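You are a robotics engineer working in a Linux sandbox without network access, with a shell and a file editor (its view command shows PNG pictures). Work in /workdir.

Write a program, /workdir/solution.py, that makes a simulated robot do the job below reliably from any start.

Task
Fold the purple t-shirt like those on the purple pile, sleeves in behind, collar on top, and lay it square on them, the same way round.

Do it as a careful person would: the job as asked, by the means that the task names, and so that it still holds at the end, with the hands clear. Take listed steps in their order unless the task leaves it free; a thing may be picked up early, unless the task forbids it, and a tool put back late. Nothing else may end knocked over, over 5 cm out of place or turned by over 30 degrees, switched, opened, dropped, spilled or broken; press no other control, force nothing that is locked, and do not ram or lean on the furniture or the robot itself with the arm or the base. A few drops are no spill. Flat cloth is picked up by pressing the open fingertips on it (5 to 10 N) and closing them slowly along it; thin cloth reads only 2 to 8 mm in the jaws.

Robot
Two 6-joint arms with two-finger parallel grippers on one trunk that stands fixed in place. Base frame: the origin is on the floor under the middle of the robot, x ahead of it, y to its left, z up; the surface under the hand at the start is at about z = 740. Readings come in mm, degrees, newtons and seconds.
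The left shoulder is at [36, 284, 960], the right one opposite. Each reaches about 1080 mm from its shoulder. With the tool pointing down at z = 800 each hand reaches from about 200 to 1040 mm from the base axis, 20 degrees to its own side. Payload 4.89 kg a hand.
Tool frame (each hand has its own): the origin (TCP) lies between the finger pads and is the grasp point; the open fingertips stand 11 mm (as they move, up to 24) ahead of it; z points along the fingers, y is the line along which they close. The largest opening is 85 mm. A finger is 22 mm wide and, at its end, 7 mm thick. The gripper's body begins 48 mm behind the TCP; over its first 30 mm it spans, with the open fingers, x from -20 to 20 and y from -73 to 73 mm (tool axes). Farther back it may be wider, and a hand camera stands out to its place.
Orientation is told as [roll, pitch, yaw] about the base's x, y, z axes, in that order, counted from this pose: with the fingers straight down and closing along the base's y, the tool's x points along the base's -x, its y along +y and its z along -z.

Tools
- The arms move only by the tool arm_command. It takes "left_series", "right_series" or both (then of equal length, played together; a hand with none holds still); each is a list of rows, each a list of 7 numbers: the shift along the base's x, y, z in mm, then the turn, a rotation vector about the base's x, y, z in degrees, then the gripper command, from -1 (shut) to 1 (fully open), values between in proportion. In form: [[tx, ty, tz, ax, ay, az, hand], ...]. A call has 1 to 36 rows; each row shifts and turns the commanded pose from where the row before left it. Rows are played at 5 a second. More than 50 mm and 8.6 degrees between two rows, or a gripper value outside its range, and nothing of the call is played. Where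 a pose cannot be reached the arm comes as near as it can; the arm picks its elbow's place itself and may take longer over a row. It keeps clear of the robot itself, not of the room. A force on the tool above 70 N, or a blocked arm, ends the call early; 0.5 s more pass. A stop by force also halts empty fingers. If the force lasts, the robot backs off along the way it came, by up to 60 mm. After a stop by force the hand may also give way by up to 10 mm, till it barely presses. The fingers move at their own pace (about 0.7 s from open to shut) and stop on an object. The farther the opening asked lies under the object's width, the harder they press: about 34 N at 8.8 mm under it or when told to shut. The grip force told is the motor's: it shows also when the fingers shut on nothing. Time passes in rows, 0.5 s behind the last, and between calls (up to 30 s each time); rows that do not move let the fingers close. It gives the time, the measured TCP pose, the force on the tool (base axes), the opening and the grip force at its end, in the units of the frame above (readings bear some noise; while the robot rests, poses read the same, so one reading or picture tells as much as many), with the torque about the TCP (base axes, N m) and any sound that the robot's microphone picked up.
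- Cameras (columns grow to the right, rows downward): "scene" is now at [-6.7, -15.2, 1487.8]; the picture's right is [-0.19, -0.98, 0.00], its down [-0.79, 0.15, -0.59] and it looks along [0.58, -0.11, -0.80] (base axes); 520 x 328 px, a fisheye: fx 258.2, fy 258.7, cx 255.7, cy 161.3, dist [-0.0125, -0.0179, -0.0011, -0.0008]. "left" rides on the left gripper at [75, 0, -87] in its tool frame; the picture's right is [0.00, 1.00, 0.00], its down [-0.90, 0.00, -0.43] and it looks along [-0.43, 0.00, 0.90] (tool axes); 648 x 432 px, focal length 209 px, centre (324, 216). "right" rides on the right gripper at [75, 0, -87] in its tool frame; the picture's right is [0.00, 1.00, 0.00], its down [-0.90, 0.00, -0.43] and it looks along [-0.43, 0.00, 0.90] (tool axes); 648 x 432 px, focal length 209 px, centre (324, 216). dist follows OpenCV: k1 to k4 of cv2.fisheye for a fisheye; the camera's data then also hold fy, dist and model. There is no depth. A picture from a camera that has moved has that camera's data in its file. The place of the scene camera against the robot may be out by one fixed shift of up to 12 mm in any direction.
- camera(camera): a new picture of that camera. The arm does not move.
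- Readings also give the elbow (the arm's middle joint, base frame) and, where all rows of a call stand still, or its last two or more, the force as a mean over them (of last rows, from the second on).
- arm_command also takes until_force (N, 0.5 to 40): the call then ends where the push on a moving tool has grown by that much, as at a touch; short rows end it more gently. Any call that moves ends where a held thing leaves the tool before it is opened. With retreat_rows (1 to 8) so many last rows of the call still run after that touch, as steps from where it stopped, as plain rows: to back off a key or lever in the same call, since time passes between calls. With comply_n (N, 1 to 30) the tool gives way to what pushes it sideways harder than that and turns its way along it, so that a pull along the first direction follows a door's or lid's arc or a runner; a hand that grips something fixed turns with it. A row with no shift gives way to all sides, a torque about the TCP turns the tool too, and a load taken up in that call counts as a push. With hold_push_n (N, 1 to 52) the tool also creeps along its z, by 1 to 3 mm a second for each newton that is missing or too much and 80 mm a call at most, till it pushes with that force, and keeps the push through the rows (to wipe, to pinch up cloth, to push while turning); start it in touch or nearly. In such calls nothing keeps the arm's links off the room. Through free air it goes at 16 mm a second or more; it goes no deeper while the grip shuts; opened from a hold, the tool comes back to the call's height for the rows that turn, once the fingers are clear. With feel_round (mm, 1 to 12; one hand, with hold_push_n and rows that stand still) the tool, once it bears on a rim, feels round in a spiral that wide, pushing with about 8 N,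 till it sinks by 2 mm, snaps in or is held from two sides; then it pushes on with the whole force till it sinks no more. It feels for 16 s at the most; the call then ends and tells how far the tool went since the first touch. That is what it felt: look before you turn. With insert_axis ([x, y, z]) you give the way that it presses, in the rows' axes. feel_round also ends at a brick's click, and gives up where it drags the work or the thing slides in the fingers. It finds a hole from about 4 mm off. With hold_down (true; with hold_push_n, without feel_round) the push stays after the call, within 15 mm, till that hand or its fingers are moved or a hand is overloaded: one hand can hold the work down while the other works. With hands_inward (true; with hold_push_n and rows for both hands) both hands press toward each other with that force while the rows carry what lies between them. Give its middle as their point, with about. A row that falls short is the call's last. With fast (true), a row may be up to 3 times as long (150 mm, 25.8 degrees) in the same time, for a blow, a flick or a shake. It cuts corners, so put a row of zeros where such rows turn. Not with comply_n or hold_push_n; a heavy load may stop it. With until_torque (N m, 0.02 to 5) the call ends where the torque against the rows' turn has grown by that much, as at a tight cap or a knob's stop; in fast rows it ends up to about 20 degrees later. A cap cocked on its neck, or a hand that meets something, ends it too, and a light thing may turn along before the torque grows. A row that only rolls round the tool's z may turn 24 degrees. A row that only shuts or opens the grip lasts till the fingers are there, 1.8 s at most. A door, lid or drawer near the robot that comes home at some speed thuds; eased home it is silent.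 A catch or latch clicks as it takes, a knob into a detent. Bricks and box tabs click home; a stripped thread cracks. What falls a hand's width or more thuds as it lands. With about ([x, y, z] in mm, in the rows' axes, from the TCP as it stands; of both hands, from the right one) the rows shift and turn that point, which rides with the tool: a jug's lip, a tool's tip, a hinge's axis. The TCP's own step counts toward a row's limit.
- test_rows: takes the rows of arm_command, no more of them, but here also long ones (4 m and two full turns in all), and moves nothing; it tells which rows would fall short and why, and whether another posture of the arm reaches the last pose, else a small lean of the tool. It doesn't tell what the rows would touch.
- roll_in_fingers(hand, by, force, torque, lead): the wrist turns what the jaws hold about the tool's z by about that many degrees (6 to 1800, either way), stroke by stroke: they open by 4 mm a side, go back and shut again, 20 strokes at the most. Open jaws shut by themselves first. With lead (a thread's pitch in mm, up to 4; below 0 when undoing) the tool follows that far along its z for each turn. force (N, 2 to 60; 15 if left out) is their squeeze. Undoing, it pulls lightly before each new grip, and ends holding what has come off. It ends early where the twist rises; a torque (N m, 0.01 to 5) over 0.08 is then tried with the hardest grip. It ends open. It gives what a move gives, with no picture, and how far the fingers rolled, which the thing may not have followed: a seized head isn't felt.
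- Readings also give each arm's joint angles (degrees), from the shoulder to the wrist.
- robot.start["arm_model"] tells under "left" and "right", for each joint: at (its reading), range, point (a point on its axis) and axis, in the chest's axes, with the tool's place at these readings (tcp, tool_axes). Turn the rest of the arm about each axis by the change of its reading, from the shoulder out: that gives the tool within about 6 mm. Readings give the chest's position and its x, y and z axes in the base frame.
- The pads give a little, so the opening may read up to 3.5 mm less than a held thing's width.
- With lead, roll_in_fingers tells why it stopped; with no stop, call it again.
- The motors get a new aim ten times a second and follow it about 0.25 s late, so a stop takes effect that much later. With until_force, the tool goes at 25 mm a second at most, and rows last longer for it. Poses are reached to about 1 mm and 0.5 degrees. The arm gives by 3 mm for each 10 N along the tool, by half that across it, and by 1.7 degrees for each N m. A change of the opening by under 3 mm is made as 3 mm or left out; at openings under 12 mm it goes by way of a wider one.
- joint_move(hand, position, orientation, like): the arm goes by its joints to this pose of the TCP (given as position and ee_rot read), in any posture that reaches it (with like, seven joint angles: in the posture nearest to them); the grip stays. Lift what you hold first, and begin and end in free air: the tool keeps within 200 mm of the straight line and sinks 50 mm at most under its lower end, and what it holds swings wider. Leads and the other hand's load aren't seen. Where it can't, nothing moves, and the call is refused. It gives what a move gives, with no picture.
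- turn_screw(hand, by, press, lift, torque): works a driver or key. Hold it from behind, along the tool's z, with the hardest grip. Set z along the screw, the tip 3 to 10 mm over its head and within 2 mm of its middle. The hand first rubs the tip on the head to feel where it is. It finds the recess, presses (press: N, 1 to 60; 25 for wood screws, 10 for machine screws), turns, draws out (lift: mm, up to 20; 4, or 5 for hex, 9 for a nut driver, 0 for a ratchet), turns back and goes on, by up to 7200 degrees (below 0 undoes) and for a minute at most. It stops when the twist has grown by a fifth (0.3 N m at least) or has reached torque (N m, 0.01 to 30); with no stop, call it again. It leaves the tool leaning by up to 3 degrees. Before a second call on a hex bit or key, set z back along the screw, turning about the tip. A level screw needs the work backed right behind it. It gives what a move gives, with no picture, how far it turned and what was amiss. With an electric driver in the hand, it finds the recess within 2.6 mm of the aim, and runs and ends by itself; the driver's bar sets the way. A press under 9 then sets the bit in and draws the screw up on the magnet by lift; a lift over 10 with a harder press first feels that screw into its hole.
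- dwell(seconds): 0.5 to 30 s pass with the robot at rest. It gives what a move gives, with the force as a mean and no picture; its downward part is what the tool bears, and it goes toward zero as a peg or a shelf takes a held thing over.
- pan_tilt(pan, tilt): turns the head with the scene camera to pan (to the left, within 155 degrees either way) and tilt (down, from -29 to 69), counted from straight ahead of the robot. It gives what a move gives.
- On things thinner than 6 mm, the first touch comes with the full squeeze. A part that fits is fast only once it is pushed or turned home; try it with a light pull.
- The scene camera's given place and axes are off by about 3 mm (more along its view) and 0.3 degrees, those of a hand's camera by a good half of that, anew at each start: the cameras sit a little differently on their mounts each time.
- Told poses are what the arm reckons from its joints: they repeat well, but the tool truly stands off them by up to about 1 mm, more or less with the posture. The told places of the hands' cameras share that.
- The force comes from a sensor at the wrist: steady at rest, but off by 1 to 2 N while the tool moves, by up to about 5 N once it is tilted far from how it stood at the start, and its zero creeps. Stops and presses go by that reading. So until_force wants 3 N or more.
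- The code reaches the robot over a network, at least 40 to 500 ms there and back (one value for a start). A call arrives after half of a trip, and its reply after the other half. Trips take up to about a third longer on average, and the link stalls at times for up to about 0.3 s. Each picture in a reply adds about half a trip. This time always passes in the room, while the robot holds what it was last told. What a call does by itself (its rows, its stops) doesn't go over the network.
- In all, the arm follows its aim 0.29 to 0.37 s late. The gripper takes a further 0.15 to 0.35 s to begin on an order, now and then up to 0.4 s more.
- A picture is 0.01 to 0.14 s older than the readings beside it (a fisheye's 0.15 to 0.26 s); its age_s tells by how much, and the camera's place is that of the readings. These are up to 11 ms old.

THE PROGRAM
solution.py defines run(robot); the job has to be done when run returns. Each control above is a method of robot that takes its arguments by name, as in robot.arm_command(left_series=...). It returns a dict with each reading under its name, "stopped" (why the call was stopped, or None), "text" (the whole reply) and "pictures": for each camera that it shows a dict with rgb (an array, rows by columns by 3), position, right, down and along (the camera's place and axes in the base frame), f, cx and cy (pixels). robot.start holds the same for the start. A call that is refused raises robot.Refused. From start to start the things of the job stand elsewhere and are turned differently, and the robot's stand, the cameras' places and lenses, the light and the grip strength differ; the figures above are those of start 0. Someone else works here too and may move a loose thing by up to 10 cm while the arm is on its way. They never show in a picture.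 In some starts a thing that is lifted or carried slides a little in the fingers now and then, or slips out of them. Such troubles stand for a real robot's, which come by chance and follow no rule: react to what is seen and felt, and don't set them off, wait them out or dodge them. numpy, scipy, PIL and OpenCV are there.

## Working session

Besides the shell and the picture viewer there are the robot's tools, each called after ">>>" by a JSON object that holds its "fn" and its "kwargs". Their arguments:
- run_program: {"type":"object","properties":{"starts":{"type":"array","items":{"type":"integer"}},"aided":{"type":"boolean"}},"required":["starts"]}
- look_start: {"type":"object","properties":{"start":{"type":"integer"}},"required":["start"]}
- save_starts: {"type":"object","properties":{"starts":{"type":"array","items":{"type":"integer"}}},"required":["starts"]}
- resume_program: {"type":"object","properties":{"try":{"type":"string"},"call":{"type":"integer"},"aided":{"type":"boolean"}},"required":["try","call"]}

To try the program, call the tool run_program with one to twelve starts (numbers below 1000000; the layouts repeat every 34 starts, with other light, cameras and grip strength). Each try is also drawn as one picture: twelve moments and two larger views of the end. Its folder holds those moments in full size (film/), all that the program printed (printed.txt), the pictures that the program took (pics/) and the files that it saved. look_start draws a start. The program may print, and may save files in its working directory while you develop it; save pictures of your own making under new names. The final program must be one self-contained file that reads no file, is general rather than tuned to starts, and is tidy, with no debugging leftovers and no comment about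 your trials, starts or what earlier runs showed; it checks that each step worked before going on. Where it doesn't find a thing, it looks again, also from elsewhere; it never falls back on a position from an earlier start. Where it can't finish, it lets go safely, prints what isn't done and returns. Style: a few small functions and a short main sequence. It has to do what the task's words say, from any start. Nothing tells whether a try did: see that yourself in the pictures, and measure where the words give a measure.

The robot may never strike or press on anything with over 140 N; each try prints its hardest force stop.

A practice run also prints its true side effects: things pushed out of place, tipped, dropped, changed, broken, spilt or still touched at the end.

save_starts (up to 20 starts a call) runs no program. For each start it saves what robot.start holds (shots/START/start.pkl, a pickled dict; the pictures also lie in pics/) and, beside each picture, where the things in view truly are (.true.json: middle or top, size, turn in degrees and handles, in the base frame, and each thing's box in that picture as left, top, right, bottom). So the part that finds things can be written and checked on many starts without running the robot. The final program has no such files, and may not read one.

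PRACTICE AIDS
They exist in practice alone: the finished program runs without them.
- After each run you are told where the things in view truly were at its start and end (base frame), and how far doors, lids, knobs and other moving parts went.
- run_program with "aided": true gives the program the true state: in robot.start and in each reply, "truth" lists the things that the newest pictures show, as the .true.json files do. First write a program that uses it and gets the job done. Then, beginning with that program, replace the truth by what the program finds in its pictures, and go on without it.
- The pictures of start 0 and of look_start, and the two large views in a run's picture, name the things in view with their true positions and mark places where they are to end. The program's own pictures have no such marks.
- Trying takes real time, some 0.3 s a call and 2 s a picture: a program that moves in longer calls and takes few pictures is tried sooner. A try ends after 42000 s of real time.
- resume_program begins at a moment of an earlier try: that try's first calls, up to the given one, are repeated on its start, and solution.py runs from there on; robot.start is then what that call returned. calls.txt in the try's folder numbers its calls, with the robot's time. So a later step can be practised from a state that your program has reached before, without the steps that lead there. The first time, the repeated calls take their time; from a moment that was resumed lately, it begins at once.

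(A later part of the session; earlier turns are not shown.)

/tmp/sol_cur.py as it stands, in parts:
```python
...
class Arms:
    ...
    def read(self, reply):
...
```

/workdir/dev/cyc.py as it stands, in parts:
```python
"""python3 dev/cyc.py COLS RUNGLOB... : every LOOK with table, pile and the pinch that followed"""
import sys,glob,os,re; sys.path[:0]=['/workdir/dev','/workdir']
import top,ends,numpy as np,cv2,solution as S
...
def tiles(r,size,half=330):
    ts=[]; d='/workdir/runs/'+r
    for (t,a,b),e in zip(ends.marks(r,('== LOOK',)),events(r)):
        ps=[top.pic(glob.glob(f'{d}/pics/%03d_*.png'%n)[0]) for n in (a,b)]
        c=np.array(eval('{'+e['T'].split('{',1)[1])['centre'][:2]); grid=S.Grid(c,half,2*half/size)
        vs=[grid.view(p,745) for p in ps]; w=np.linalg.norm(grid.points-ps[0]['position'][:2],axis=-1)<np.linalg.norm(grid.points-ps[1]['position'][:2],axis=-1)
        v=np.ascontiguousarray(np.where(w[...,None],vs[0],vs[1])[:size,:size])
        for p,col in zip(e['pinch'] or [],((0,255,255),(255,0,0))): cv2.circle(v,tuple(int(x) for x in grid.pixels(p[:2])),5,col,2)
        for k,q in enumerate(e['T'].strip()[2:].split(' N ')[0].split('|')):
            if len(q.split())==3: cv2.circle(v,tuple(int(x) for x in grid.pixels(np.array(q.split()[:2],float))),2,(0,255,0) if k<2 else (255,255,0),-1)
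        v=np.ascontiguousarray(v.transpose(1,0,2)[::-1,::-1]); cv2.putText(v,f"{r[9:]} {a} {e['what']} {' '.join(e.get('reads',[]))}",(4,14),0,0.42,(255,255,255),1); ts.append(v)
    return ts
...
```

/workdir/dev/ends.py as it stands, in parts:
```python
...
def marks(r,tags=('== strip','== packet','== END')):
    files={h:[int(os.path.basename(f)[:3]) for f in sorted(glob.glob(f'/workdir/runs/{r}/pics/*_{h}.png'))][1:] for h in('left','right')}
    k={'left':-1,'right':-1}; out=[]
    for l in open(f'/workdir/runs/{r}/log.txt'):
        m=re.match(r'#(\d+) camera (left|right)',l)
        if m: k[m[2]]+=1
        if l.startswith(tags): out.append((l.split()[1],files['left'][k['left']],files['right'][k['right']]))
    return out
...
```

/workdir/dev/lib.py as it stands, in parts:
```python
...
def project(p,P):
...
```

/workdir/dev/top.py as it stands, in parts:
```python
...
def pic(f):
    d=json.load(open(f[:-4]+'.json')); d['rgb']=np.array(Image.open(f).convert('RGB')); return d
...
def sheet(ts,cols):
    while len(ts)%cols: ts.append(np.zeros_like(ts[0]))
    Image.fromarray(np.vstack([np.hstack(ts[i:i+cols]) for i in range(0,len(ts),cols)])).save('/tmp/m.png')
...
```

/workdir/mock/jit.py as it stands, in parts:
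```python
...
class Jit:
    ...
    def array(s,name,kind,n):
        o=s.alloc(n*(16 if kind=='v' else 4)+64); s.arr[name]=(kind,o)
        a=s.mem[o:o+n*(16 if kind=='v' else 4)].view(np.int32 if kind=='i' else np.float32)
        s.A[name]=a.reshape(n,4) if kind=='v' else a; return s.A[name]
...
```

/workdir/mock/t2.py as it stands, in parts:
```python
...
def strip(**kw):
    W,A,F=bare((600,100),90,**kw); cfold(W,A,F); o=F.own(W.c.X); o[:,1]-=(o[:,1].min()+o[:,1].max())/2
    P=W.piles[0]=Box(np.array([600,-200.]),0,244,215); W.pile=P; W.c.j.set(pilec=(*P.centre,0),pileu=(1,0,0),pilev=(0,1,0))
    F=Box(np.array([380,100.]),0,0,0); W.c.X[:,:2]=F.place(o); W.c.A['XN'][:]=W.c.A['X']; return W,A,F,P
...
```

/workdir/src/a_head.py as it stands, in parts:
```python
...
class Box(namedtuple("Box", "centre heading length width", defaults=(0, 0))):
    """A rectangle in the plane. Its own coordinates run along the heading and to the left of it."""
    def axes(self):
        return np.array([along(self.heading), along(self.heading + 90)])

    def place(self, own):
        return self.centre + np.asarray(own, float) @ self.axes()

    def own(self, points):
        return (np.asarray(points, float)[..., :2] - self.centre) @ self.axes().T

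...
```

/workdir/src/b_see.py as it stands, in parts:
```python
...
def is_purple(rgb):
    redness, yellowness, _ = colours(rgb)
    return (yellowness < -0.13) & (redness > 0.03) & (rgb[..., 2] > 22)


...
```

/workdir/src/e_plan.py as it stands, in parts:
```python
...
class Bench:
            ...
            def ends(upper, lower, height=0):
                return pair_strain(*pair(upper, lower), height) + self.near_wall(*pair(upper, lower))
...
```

View /tmp/m.png

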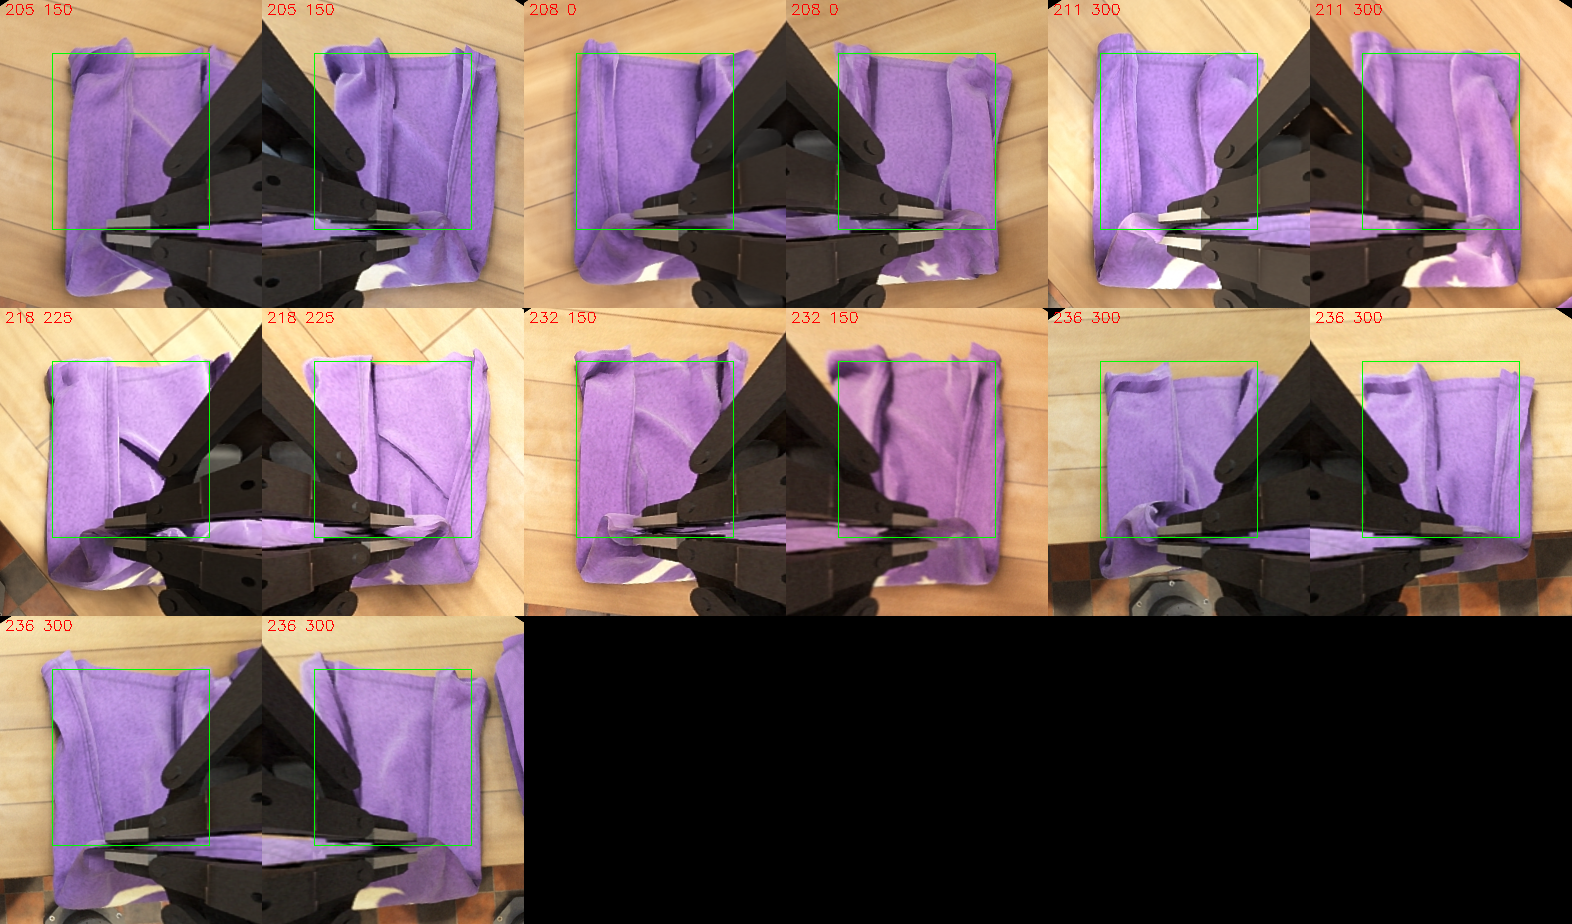

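```bash
cd /workdir; cat > dev/op3.py <<'E'
import glob,re,sys
sys.path[:0]=['/workdir']
import numpy as np,solution as S
from scipy.spatial.transform import Rotation as R
def hands(l):
    P=re.findall(r'[lr]\((.*?)\|(.*?)\|F.*?\|o ([-\d.]+)\)',l)
    return [np.array(p.split(),float)+22*R.from_euler('xyz',np.array(r.split(),float),degrees=True).apply([0,0,-1]) for p,r,_ in P],[float(o) for *_,o in P],[R.from_euler('xyz',np.array(r.split(),float),degrees=True).apply([0,0,-1]) for _,r,_ in P]
def truth(l):
    a,b=l.strip()[2:].split(' N '); return np.array([q.split() for q in a.split('|')],float),np.array(b.split()[:3],float),eval('{'+l.split('{',1)[1])
def box(s):
    m=re.search(r"\[(.*?)\]\), heading=([-\d.]+), length=([\d.]+), width=([\d.]+)",s); return S.Box(np.array(eval('['+m[1]+']')),float(m[2]),float(m[3]),float(m[4]))
def last(L,i,pre): return next(L[k] for k in range(i,-1,-1) if L[k].startswith(pre))
def nxt(L,i,pre,n=60): return next((k for k in range(i,min(i+n,len(L))) if L[k].startswith(pre)),None)
if __name__=='__main__':
  for g in sys.argv[1:]:
   for f in sorted(glob.glob(f'/workdir/runs/{g}/log.txt')):
    L=open(f).read().split('\n')
    for i,l in enumerate(L):
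        if not l.startswith('== strip'): continue
        j=nxt(L,i+1,'==')
        if j is None or not L[j].startswith('== slide'): continue
        B=box(l); F=S.Box(B.place((-B.length/2,0)),B.heading); C,N,_=truth(last(L,i,'     T')); H,o,_=hands(last(L,j,'#'))
        k=nxt(L,j,'== packet')
        if k is None: continue
        P=box(L[k]); C2,N2,D=truth(last(L,k,'     T')); r=next(m for m in range(j+1,k) if L[m].startswith('#') and len(hands(L[m])[1])==2 and min(hands(L[m])[1])>15); H2,_,Z=hands(L[r]); fl=last(L,k,'== faults') if any(x.startswith('== faults') for x in L[j:k]) else ''
        n=F.own(N); g=F.own(H); n2=P.own(N2); g2=P.own(H2); ln=[np.degrees(np.arcsin(P.axes()[0]@z[:2])) for z in Z]
        print(f[14:-8].replace('_start',' '),'L%3.0f neck %3.0f,%3.0f grips %3.0f,%3.0f %3.0f,%3.0f reads %.1f %.1f %s sl%s| pk %3.0fx%3.0f neck %3.0f,%3.0f z%2.0f grips %3.0f,%3.0f %3.0f,%3.0f lean %3.0f %3.0f hem %3.0f %3.0f top %2.0f'%(B.length,*n,*g.ravel(),*o,L[j].split()[-1][0],L[j].split()[2].ljust(3),P.length,P.width,*n2,N2[2]-740,*g2.ravel(),*ln,*P.own(C2[:2])[:,0],D['top_z']-740),re.sub(r' +',' ',fl[11:]).replace('creases','c'))
E
python3 dev/op3.py "017_*" "018_*" "021_*"
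```

```text
017 138 L468 neck 467,  5 grips 446,-84 441, 82 reads 3.5 6.5 r sl150| pk 231x216 neck 115,  1 z 2 grips  74, 92  59,-75 lean -25  -8 hem  94 108 top 35 moon [-48. 14.] turn -3 out 8 c 0.063
017 141 L455 neck 455, -3 grips 430,-75 441, 80 reads 6.1 4.4 l sl225| pk 227x193 neck  86,  5 z12 grips  52, 78  65,-78 lean -25 -10 hem 124 100 top 47 moon [-74. -2.] turn 2 out 12 c 0.133
017 143 L472 neck 469, -1 grips 441,-78 444, 80 reads 2.4 6.0 l sl300| pk 228x206 neck 110, 12 z 7 grips  71, 83  69,-76 lean -25  -4 hem 116 101 top 35 moon [-60. 2.] turn 11 out 8 c 0.174
017 144 L452 neck 457,  5 grips 433,-76 425, 75 reads 3.5 6.3 r sl0  | pk 216x206 neck  97, -8 z23 grips  74, 74  59,-77 lean -25 -25 hem 104 117 top 50 moon [-66. 24.] turn -12 out 9 c 0.212
017 146 L470 neck 471,-13 grips 439,-79 445, 84 reads 2.4 6.4 l sl225| pk 235x227 neck  95, 36 z13 grips  65, 87  70,-76 lean -25  -3 hem 120  79 top 36 moon [-56. 4.] turn 12 out 15 c 0.025
017 148 L452 neck 448, -6 grips 427,-81 436, 85 reads 4.4 3.1 l sl300| pk 238x218 neck  73,  3 z10 grips  51, 81  67,-84 lean -25   9 hem 135 100 top 40 moon [-73. -5.] turn 2 out 15 c 0.081
017 155 L462 neck 463, -4 grips 444,-80 433, 80 reads 2.8 3.9 r sl0  | pk 218x208 neck 102,  6 z10 grips  78, 82  56,-80 lean -11 -24 hem 110 114 top 43 moon [-61. 10.] turn 3 out 5 c 0.214
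017 165 L461 neck 463,  1 grips 446,-75 433, 76 reads 4.2 7.2 r sl150| pk 230x215 neck  97,  2 z 7 grips  68, 86  54,-68 lean -25  -5 hem 106 122 top 38 moon [-77. 22.] turn 0 out 6 c 0.083
018 173 L466 neck 466,  0 grips 443,-74 446, 79 reads 6.5 6.1 l sl225| pk 232x206 neck 112, -3 z 2 grips  81, 75  82,-80 lean -25 -10 hem  98  83 top 38 moon [-49. -10.] turn 14 out 7 c 0.103
018 173 L465 neck 465, 22 grips 445,-76 442, 76 reads 6.5 4.3 r sl225| pk 232x207 neck 112,-21 z13 grips  81, 80  75,-73 lean -25  -6 hem  86 103 top 44 moon [-46. 4.] turn -8 out 13 c 0.095
018 176 L470 neck 467,-10 grips 447,-75 450, 80 reads 4.1 6.8 l sl300| pk 235x202 neck 116,  9 z 2 grips  85, 74  83,-82 lean -25  19 hem 113  80 top 37 moon [-47. -8.] turn 5 out 10 c 0.053
018 181 L463 neck 462,  2 grips 443,-81 429, 82 reads 8.3 7.6 r sl150| pk 212x209 neck  82, -4 z20 grips  98, 81  82,-84 lean -25  -6 hem 103 103 top 55 moon [-50. 13.] turn 12 out 7 c 0.059
018 187 L459 neck 456, 23 grips 440,-78 436, 76 reads 6.4 4.1 r sl75 | pk 227x206 neck 117,-25 z 2 grips  87, 76  81,-79 lean -25  -8 hem  77 104 top 36 moon [-61. -5.] turn 23 out 11 c 0.145
018 187 L455 neck 453, -9 grips 430,-88 431, 87 reads 6.9 6.4 l sl75 | pk 227x215 neck 117,  6 z 2 grips  81, 87  83,-88 lean -26  -0 hem 115  95 top 42 moon [-45. -10.] turn 6 out 14 c 0.033
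018 191 L470 neck 470,-16 grips 440,-76 449, 85 reads 4.3 6.1 l sl225| pk 235x215 neck 115, 11 z 2 grips  70, 73  83,-88 lean -25  -2 hem 108  57 top 45 moon [-52. -9.] turn 15 out 18 c 0.044
018 191 L461 neck 461,  4 grips 441,-76 434, 76 reads 3.2 4.0 r sl150| pk 209x208 neck  86,  1 z26 grips  91, 79  80,-73 lean -25  -2 hem 106  99 top 52 moon [-48. 8.] turn 6 out 9 c 0.081
018 202 L452 neck 450,  7 grips 422,-77 434, 76 reads 4.8 6.5 l sl300| pk 223x213 neck 114,-10 z 2 grips  74, 76  85,-76 lean  18 -25 hem 102  87 top 42 moon [-40. -19.] turn -1 out 6 c 0.164
021 205 L462 neck 462, -6 grips 440,-82 437, 77 reads 3.9 6.6 r sl150| pk 223x225 neck 107, 22 z17 grips  90,101  81,-59 lean  -6 -25 hem 118  97 top 36 moon [-58. 12.] turn 10 out 6 c 0.171
021 208 L453 neck 449,-10 grips 429,-79 433, 82 reads 3.5 4.4 l sl0  | pk 217x216 neck 110, 14 z 2 grips  78, 82  88,-78 lean -25 -25 hem 103  90 top 42 moon [-27. -16.] turn 3 out 22 c 0.085
021 211 L461 neck 460, -9 grips 438,-76 439, 80 reads 6.7 7.3 l sl300| pk 229x213 neck 117,  4 z 5 grips  81, 73  82,-84 lean -25   3 hem 118  86 top 34 moon [-48. -12.] turn 5 out 6 c 0.097
021 218 L449 neck 450,  8 grips 421,-78 424, 76 reads 4.3 5.9 r sl225| pk 209x255 neck  55, 13 z33 grips  76, 98  76,-56 lean -25  -4 hem 114  91 top 57 moon [-40. 32.] turn 8 out 10 c 0.097
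021 232 L449 neck 454,-10 grips 424,-82 420, 75 reads 3.5 6.4 r sl150| pk 207x219 neck  60, 16 z27 grips  70, 91  71,-68 lean  10 -25 hem 115 110 top 57 moon [-48. 10.] turn 4 out 5 c 0.129
021 236 L463 neck 460,-15 grips 443,-81 439, 75 reads 3.6 6.7 r sl300| pk 227x215 neck 124, 28 z17 grips  94, 92  89,-66 lean  16 -25 hem 110  92 top 45 moon [-40. 28.] turn 4 out 11 c 0.071
021 236 L461 neck 458,-20 grips 437,-84 438, 81 reads 7.6 6.1 l sl300| pk 226x220 neck 113, 30 z 7 grips  87, 89  90,-76 lean  22 -25 hem 114 106 top 32 moon [-49. 5.] turn -1 out 12 c 0.045
```

```bash
cd /workdir; cat > dev/op3v.py <<'E'
"""collar end of each strip with the fingers' footprints, and the packet that came of it"""
import sys,glob,os; sys.path[:0]=['/workdir/dev','/workdir']
from op3 import *
import top,ends,cv2
def rect(d,n,F,a,b,z,k):
    A,B=np.mgrid[a[0]:a[1]:-k,b[0]:b[1]:-k]; pts=np.dstack([F.place(np.dstack([A,B])),np.full(A.shape,z)]).astype(np.float32)
    ps=[top.pic(glob.glob(f'{d}/pics/%03d_*.png'%m)[0]) for m in n]; p=min(ps,key=lambda p:np.linalg.norm(np.array(p['position'][:2])+np.array(p['along'][:2])*100-F.place((np.mean(a),0))))
    v=cv2.remap(p['rgb'],S.project(p,pts),None,cv2.INTER_CUBIC).astype(np.float32); m=S.is_purple(np.uint8(v)); mu=np.median(v[m],0) if m.any() else 128
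    return np.uint8(np.clip((v/mu*(130,90,190)-(130,90,190))*1.8+(130,90,190),0,255))
if __name__=='__main__':
  ts=[]
  for g in sys.argv[2:]:
   for d in sorted(glob.glob(f'/workdir/runs/{g}')):
    r=os.path.basename(d); L=open(d+'/log.txt').read().split('\n'); M=ends.marks(r,('== strip','== packet')); I=[i for i,l in enumerate(L) if l.startswith(('== strip','== packet'))]
    for q,(i,m) in enumerate(zip(I,M)):
        if m[0]!='strip' or q+1>=len(M) or M[q+1][0]!='packet': continue
        j=nxt(L,i+1,'=='); B=box(L[i]); F=S.Box(B.place((-B.length/2,0)),B.heading); H,o,_=hands(last(L,j,'#')); k=0.7
        v=rect(d,m[1:],F,(500,300),(135,-135),748,k); side=L[j].split()[-1]
        for h,name in zip(F.own(H),S.HANDS):
            w=(48 if name==side else 42)/2
            for s in (1,-1): cv2.rectangle(v,(int((135-h[1]-11)/k),int((500-h[0]-s*w)/k)),(int((135-h[1]+11)/k),int((500-h[0]-s*(w+7))/k)),(0,255,255) if name=='left' else (255,0,0),1)
        cv2.putText(v,f'{r[9:]} L{o[0]} R{o[1]}',(4,280),0,0.5,(0,0,0),2); P=box(L[I[q+1]])
        ts.append(np.vstack([v,rect(d,M[q+1][1:],P,(140,-30),(135,-135),762,k)]))
  top.sheet(ts,int(sys.argv[1]))
E
rm -f /tmp/m.png; python3 dev/op3v.py 5 "021_*" "018_*"
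```

```text
(no output)
```

View /tmp/m.png

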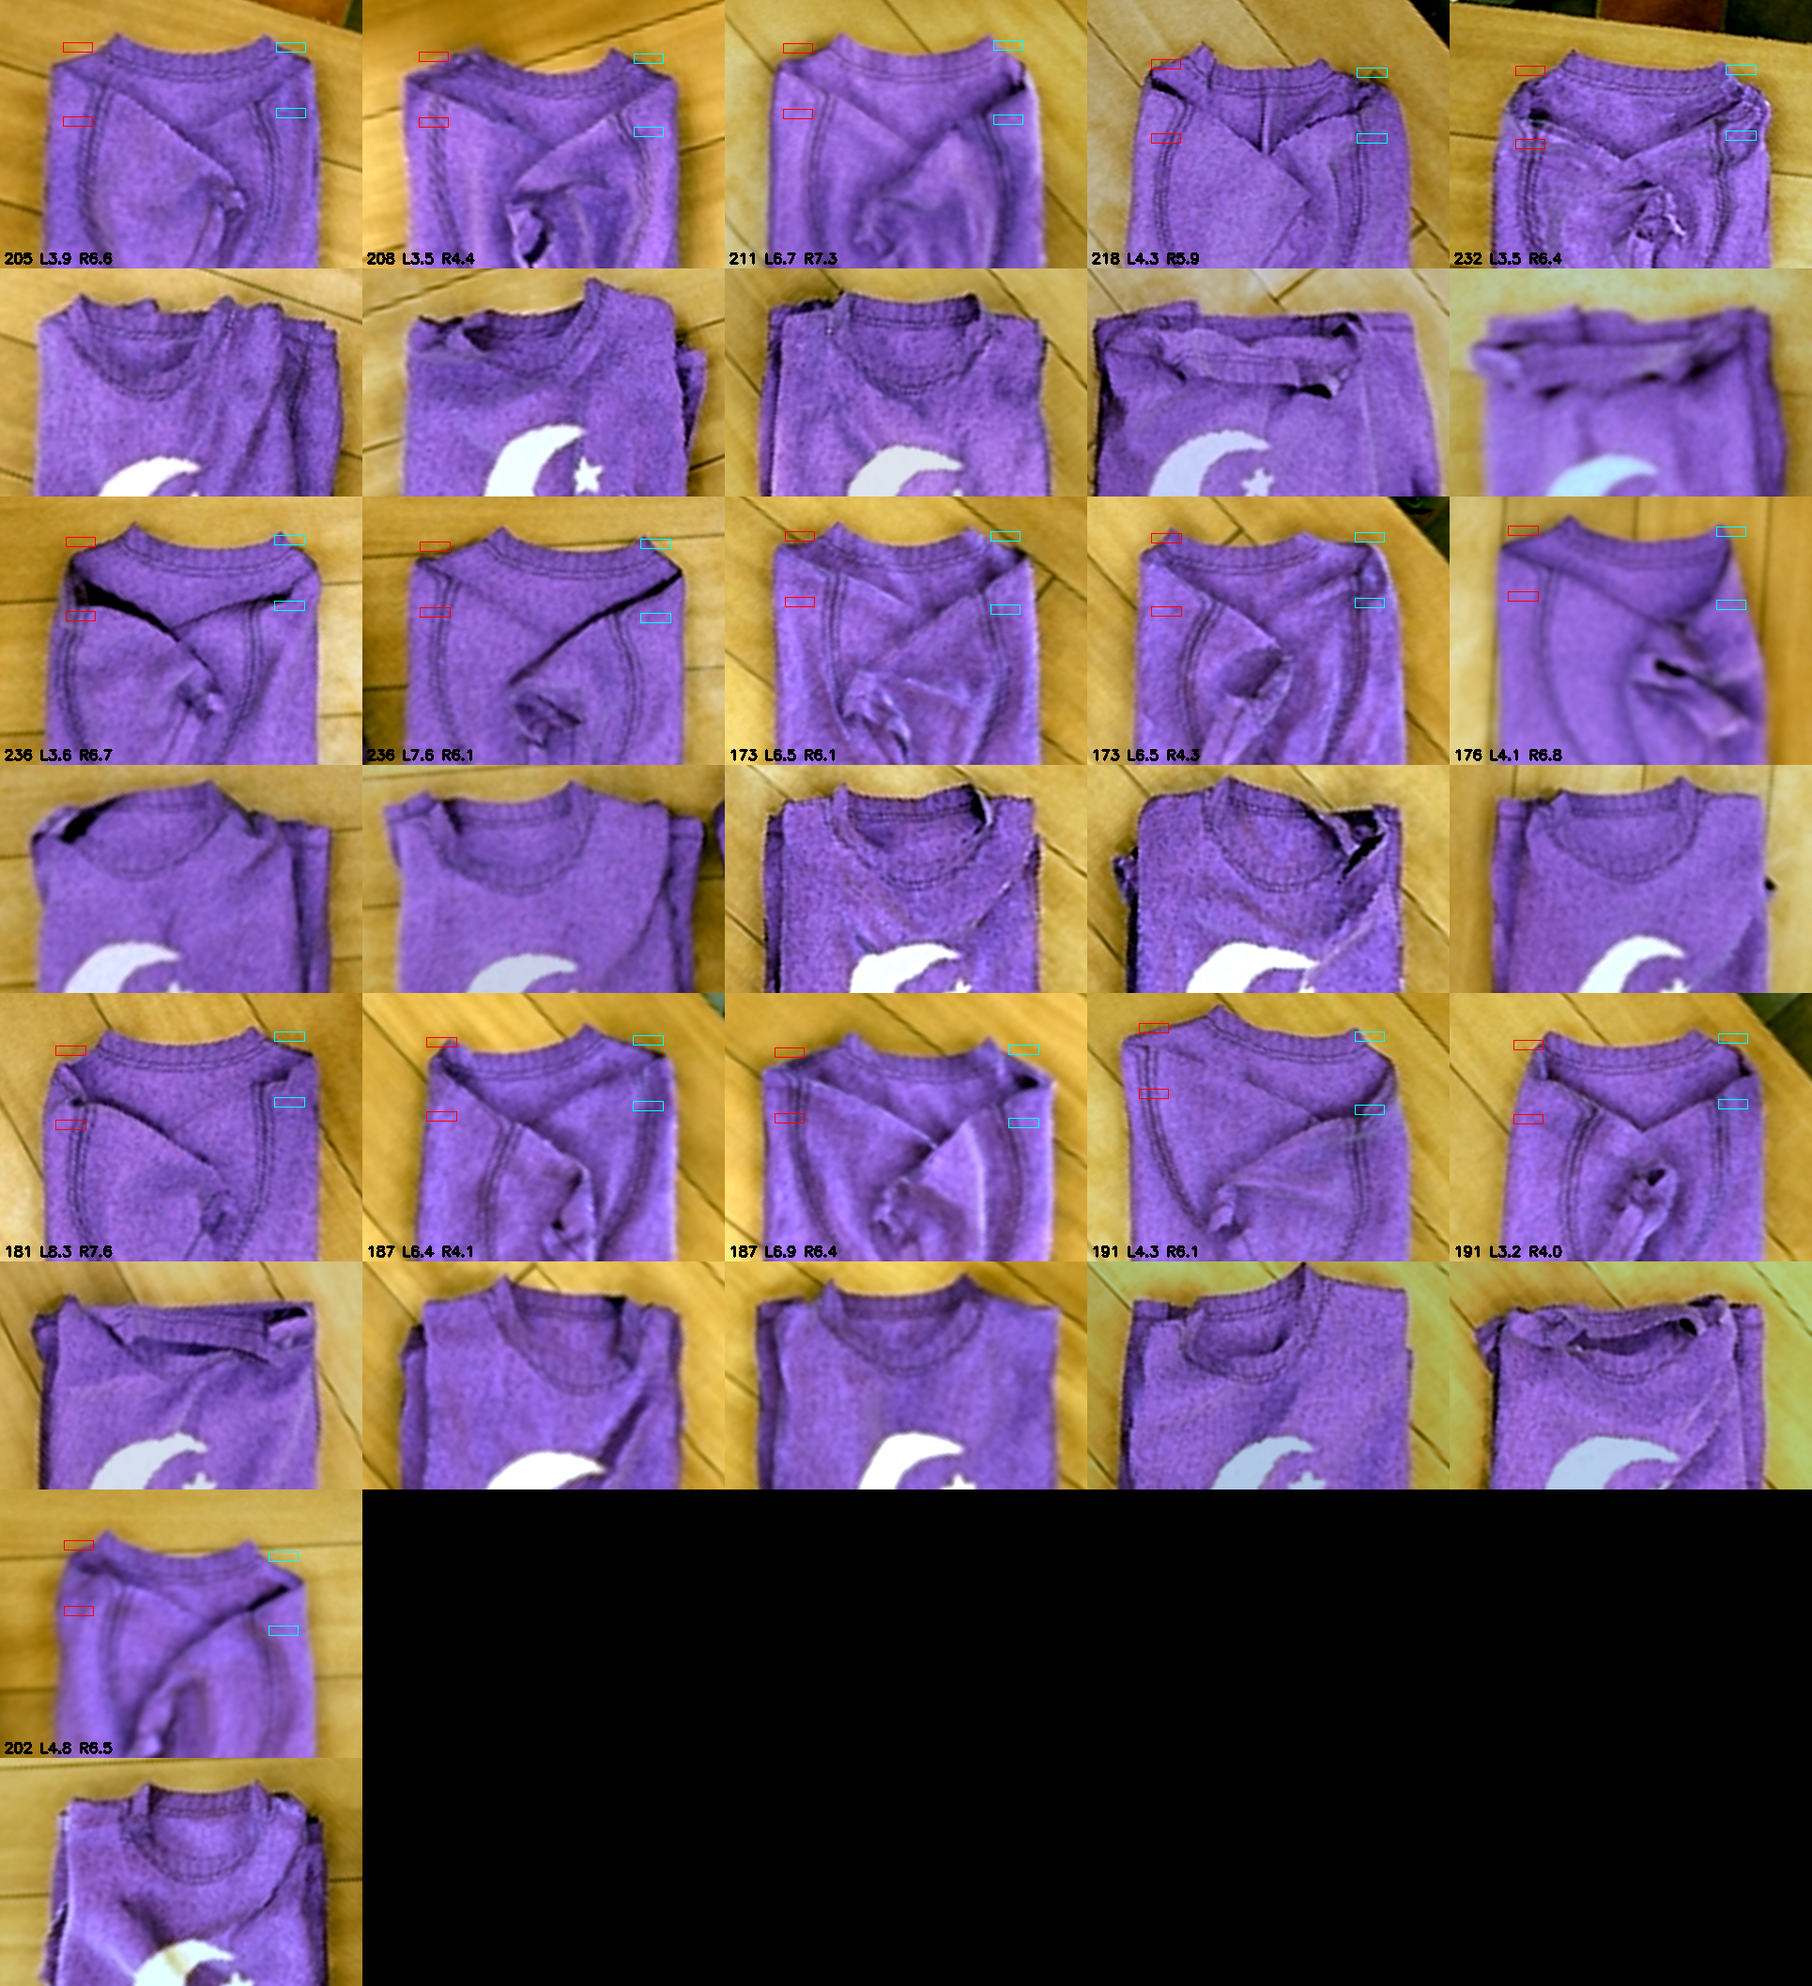

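```bash
cd /workdir; cat > dev/op2.py <<'E'
import sys; sys.path[:0]=['/workdir/dev','/workdir']
from op3 import *
for g in sys.argv[1:]:
  for f in sorted(glob.glob(f'/workdir/runs/{g}/log.txt')):
    L=open(f).read().split('\n')
    for i,l in enumerate(L):
        if not l.startswith('== grips'): continue
        k=nxt(L,i,'== strip',40)
        if k is None: continue
        pl=last(L,i,'== plan'); side=int(re.search(r"\) (-?1) \[",pl)[1]); B=box(L[k]); C,N,_=truth(last(L,i,'     T')); C2,N2,_=truth(last(L,k,'     T'))
        F=S.Box(B.place((B.own(N2)[0]-460,0)),B.heading); own=lambda p:F.own(p)*(1,side); t=2+int(own(C[3])[1]>own(C[2])[1]); h=int(own(C[1])[1]>own(C[0])[1])
        I=[m for m in range(i,k) if L[m].startswith('#') and len(hands(L[m])[1])==2]; m=next(m for m in I if max(hands(L[m])[1])<15); H,o,_=hands(L[m]); u=int(own(H[1])[0]>own(H[0])[0])
        m2=next(q for q in I if q>m and min(hands(L[q])[1])>15); H2,_,Z=hands(L[m2]); f2=lambda p:'%3.0f,%4.0f'%tuple(own(p))
        print(f[14:-8].replace('_start',' '),'%2d'%side,'N',f2(N),'>',f2(N2),'tip',f2(C[t]),'grip',f2(H[u]),'%.1f'%o[u],'> grip',f2(H2[u]),'tip',f2(C2[t]),'| tip1',f2(C2[5-t]),'hem',f2(C[h]),'>',f2(C2[h]),f2(C2[1-h]),'W%.0f'%B.width,L[k].split('widths')[-1].replace('.',''))
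E
python3 dev/op2.py "017_*" "018_*" "021_*"
```

```text
017 138  1 N 463,  -1 > 460,   5 tip 338, 248 grip 329, 237 3.2 > grip 339, -25 tip 338, -39 | tip1 372,  52 hem -23, 107 > -20,  83  -4, -34 W203  [222 210 201 200 206]
017 141 -1 N 459,  -0 > 460,   3 tip 339, 204 grip 336, 210 3.1 > grip 339,  -3 tip 334,  -3 | tip1 382,  49 hem  -9, 122 >  -6,  90  15, -25 W191  [200 194 189 191 194]
017 143 -1 N 463,  -2 > 460,   1 tip 348, 255 grip 344, 246 2.8 > grip 350, -32 tip 351, -41 | tip1 365,  55 hem -17, 137 > -12,  41   4, -30 W196  [195 195 200 195 197]
017 144  1 N 461,   3 > 460,   5 tip 323, 200 grip 328, 200 3.1 > grip 335,  10 tip 326,  15 | tip1 383,  55 hem  -7,  88 >  -4,  84   5, -20 W191  [198 198 193 192 191]
017 146 -1 N 460,  15 > 460,  13 tip 344, 243 grip 335, 238 2.8 > grip 340, -21 tip 340, -28 | tip1 384,  46 hem -22, 125 > -22,  77  18, -47 W204  [219 205 206 204 204]
017 148 -1 N 462,  10 > 460,   6 tip 340, 255 grip 334, 241 2.9 > grip 346, -10 tip 345, -34 | tip1 374,  49 hem  -6,  91 > -13,  94  23, -74 W208  [217 210 210 208 206]
017 155  1 N 461,  -6 > 460,  -4 tip 344, 242 grip 340, 234 2.3 > grip 345, -18 tip 348, -33 | tip1 361,  51 hem -18, 130 > -13,  57  -3, -22 W201  [201 204 208 201 202]
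017 165  1 N 463,   6 > 460,   1 tip 340, 251 grip 327, 241 3.4 > grip 339, -17 tip 343, -26 | tip1 356,  55 hem -19, 124 > -17,  71  -6, -31 W199  [213 205 200 202 195]
018 173 -1 N 462,   1 > 460,  -0 tip 359, 250 grip 349, 241 2.9 > grip 350, -19 tip 345, -45 | tip1 378,  66 hem -15, 135 > -13,  67   5, -36 W197  [203 202 199 191 195]
018 173  1 N 461,  23 > 460,  22 tip 333, 228 grip 345, 229 5.0 > grip 349,   3 tip 339,  15 | tip1 368,  51 hem -14, 103 > -13,  99  13, -30 W203  [213 209 205 199 196]
018 176 -1 N 461,  10 > 460,  10 tip 332, 223 grip 345, 201 1.7 > grip 346,   2 tip 328,  52 | tip1 373,  52 hem -25, 113 > -22,  91   8, -40 W198  [212 200 201 192 190]
018 181  1 N 462,   0 > 460,   2 tip 351, 244 grip 339, 237 2.9 > grip 343, -27 tip 349, -31 | tip1 362,  54 hem -12, 125 >  -9,  67   7, -41 W202  [211 204 204 203 206]
018 187  1 N 459,  24 > 460,  23 tip 337, 224 grip 348, 229 6.4 > grip 346, -15 tip 333,   4 | tip1 387,  49 hem  -7,  99 >  -8,  90  26, -33 W196  [203 207 197 193 188]
018 187 -1 N 462,   7 > 460,   9 tip 353, 255 grip 347, 244 2.4 > grip 348, -16 tip 349, -19 | tip1 389,  34 hem -12, 131 > -11,  92  11, -50 W211  [225 213 210 207 215]
018 191 -1 N 461,  18 > 460,  16 tip 334, 264 grip 328, 249 2.5 > grip 336, -25 tip 334, -35 | tip1 399,  34 hem -31, 121 > -29,  77  24, -37 W203  [209 204 204 206 203]
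018 191  1 N 460,   5 > 460,   4 tip 353, 208 grip 358, 220 3.6 > grip 353, -10 tip 357,   6 | tip1 360,  47 hem  -6, 118 >  -3,  75   1, -37 W195  [214 201 199 192 185]
018 202 -1 N 461,   1 > 460,  -7 tip 342, 234 grip 350, 226 3.5 > grip 351,  -2 tip 333, -21 | tip1 371,  71 hem -15, 108 >  -7, 104  23, -36 W198  [216 203 198 195 184]
021 205  1 N 463,  -9 > 460,  -6 tip 360, 254 grip 351, 245 2.3 > grip 353, -32 tip 355, -45 | tip1 353,  53 hem  -4, 111 >  -3,  71 -12, -46 W203  [208 208 206 204 201]
021 208 -1 N 461,  14 > 460,  10 tip 359, 231 grip 345, 226 3.5 > grip 349,  -5 tip 351,  -7 | tip1 380,  44 hem  -3, 108 >   3,  82  20, -64 W201  [221 202 204 201 203]
021 211 -1 N 466,   8 > 460,   9 tip 341, 254 grip 338, 240 2.5 > grip 343, -17 tip 336, -28 | tip1 353,  52 hem -18, 124 > -18,  81  14, -41 W204  [208 207 210 204 199]
021 218  1 N 461,   9 > 460,   8 tip 366, 256 grip 351, 246 2.6 > grip 353, -18 tip 362, -30 | tip1 365,  40 hem  21, 100 >  15, 105   7, -47 W215  [217 221 221 209 203]
021 232  1 N 463, -12 > 460, -10 tip 366, 252 grip 358, 243 2.6 > grip 351, -27 tip 352, -29 | tip1 349,  42 hem  -4, 120 >   4,  93  -4, -45 W204  [197 206 209 205 200]
021 236  1 N 462, -15 > 460, -15 tip 364, 243 grip 357, 232 2.7 > grip 357, -18 tip 358, -22 | tip1 362,  61 hem  -0, 112 >   0,  86 -13, -34 W202  [205 206 202 201 198]
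021 236 -1 N 462,  23 > 460,  20 tip 334, 267 grip 329, 252 2.1 > grip 340, -11 tip 336,  -3 | tip1 368,  44 hem -15, 102 > -16, 104   4, -62 W210  [224 214 211 207 204]
```

```bash
cd /workdir; ls; wc -l src/*.py dev/tail.py
```

```text
dev
keep
mock
pics
runs
shots
solution.py
src
start0
   87 src/a_head.py
  131 src/b_see.py
  175 src/c_shirt.py
  188 src/d_arms.py
  159 src/e_plan.py
  151 src/f_steps.py
  131 src/g_spread.py
  244 src/h_fold.py
   74 src/i_main.py
   50 dev/tail.py
 1390 total
```

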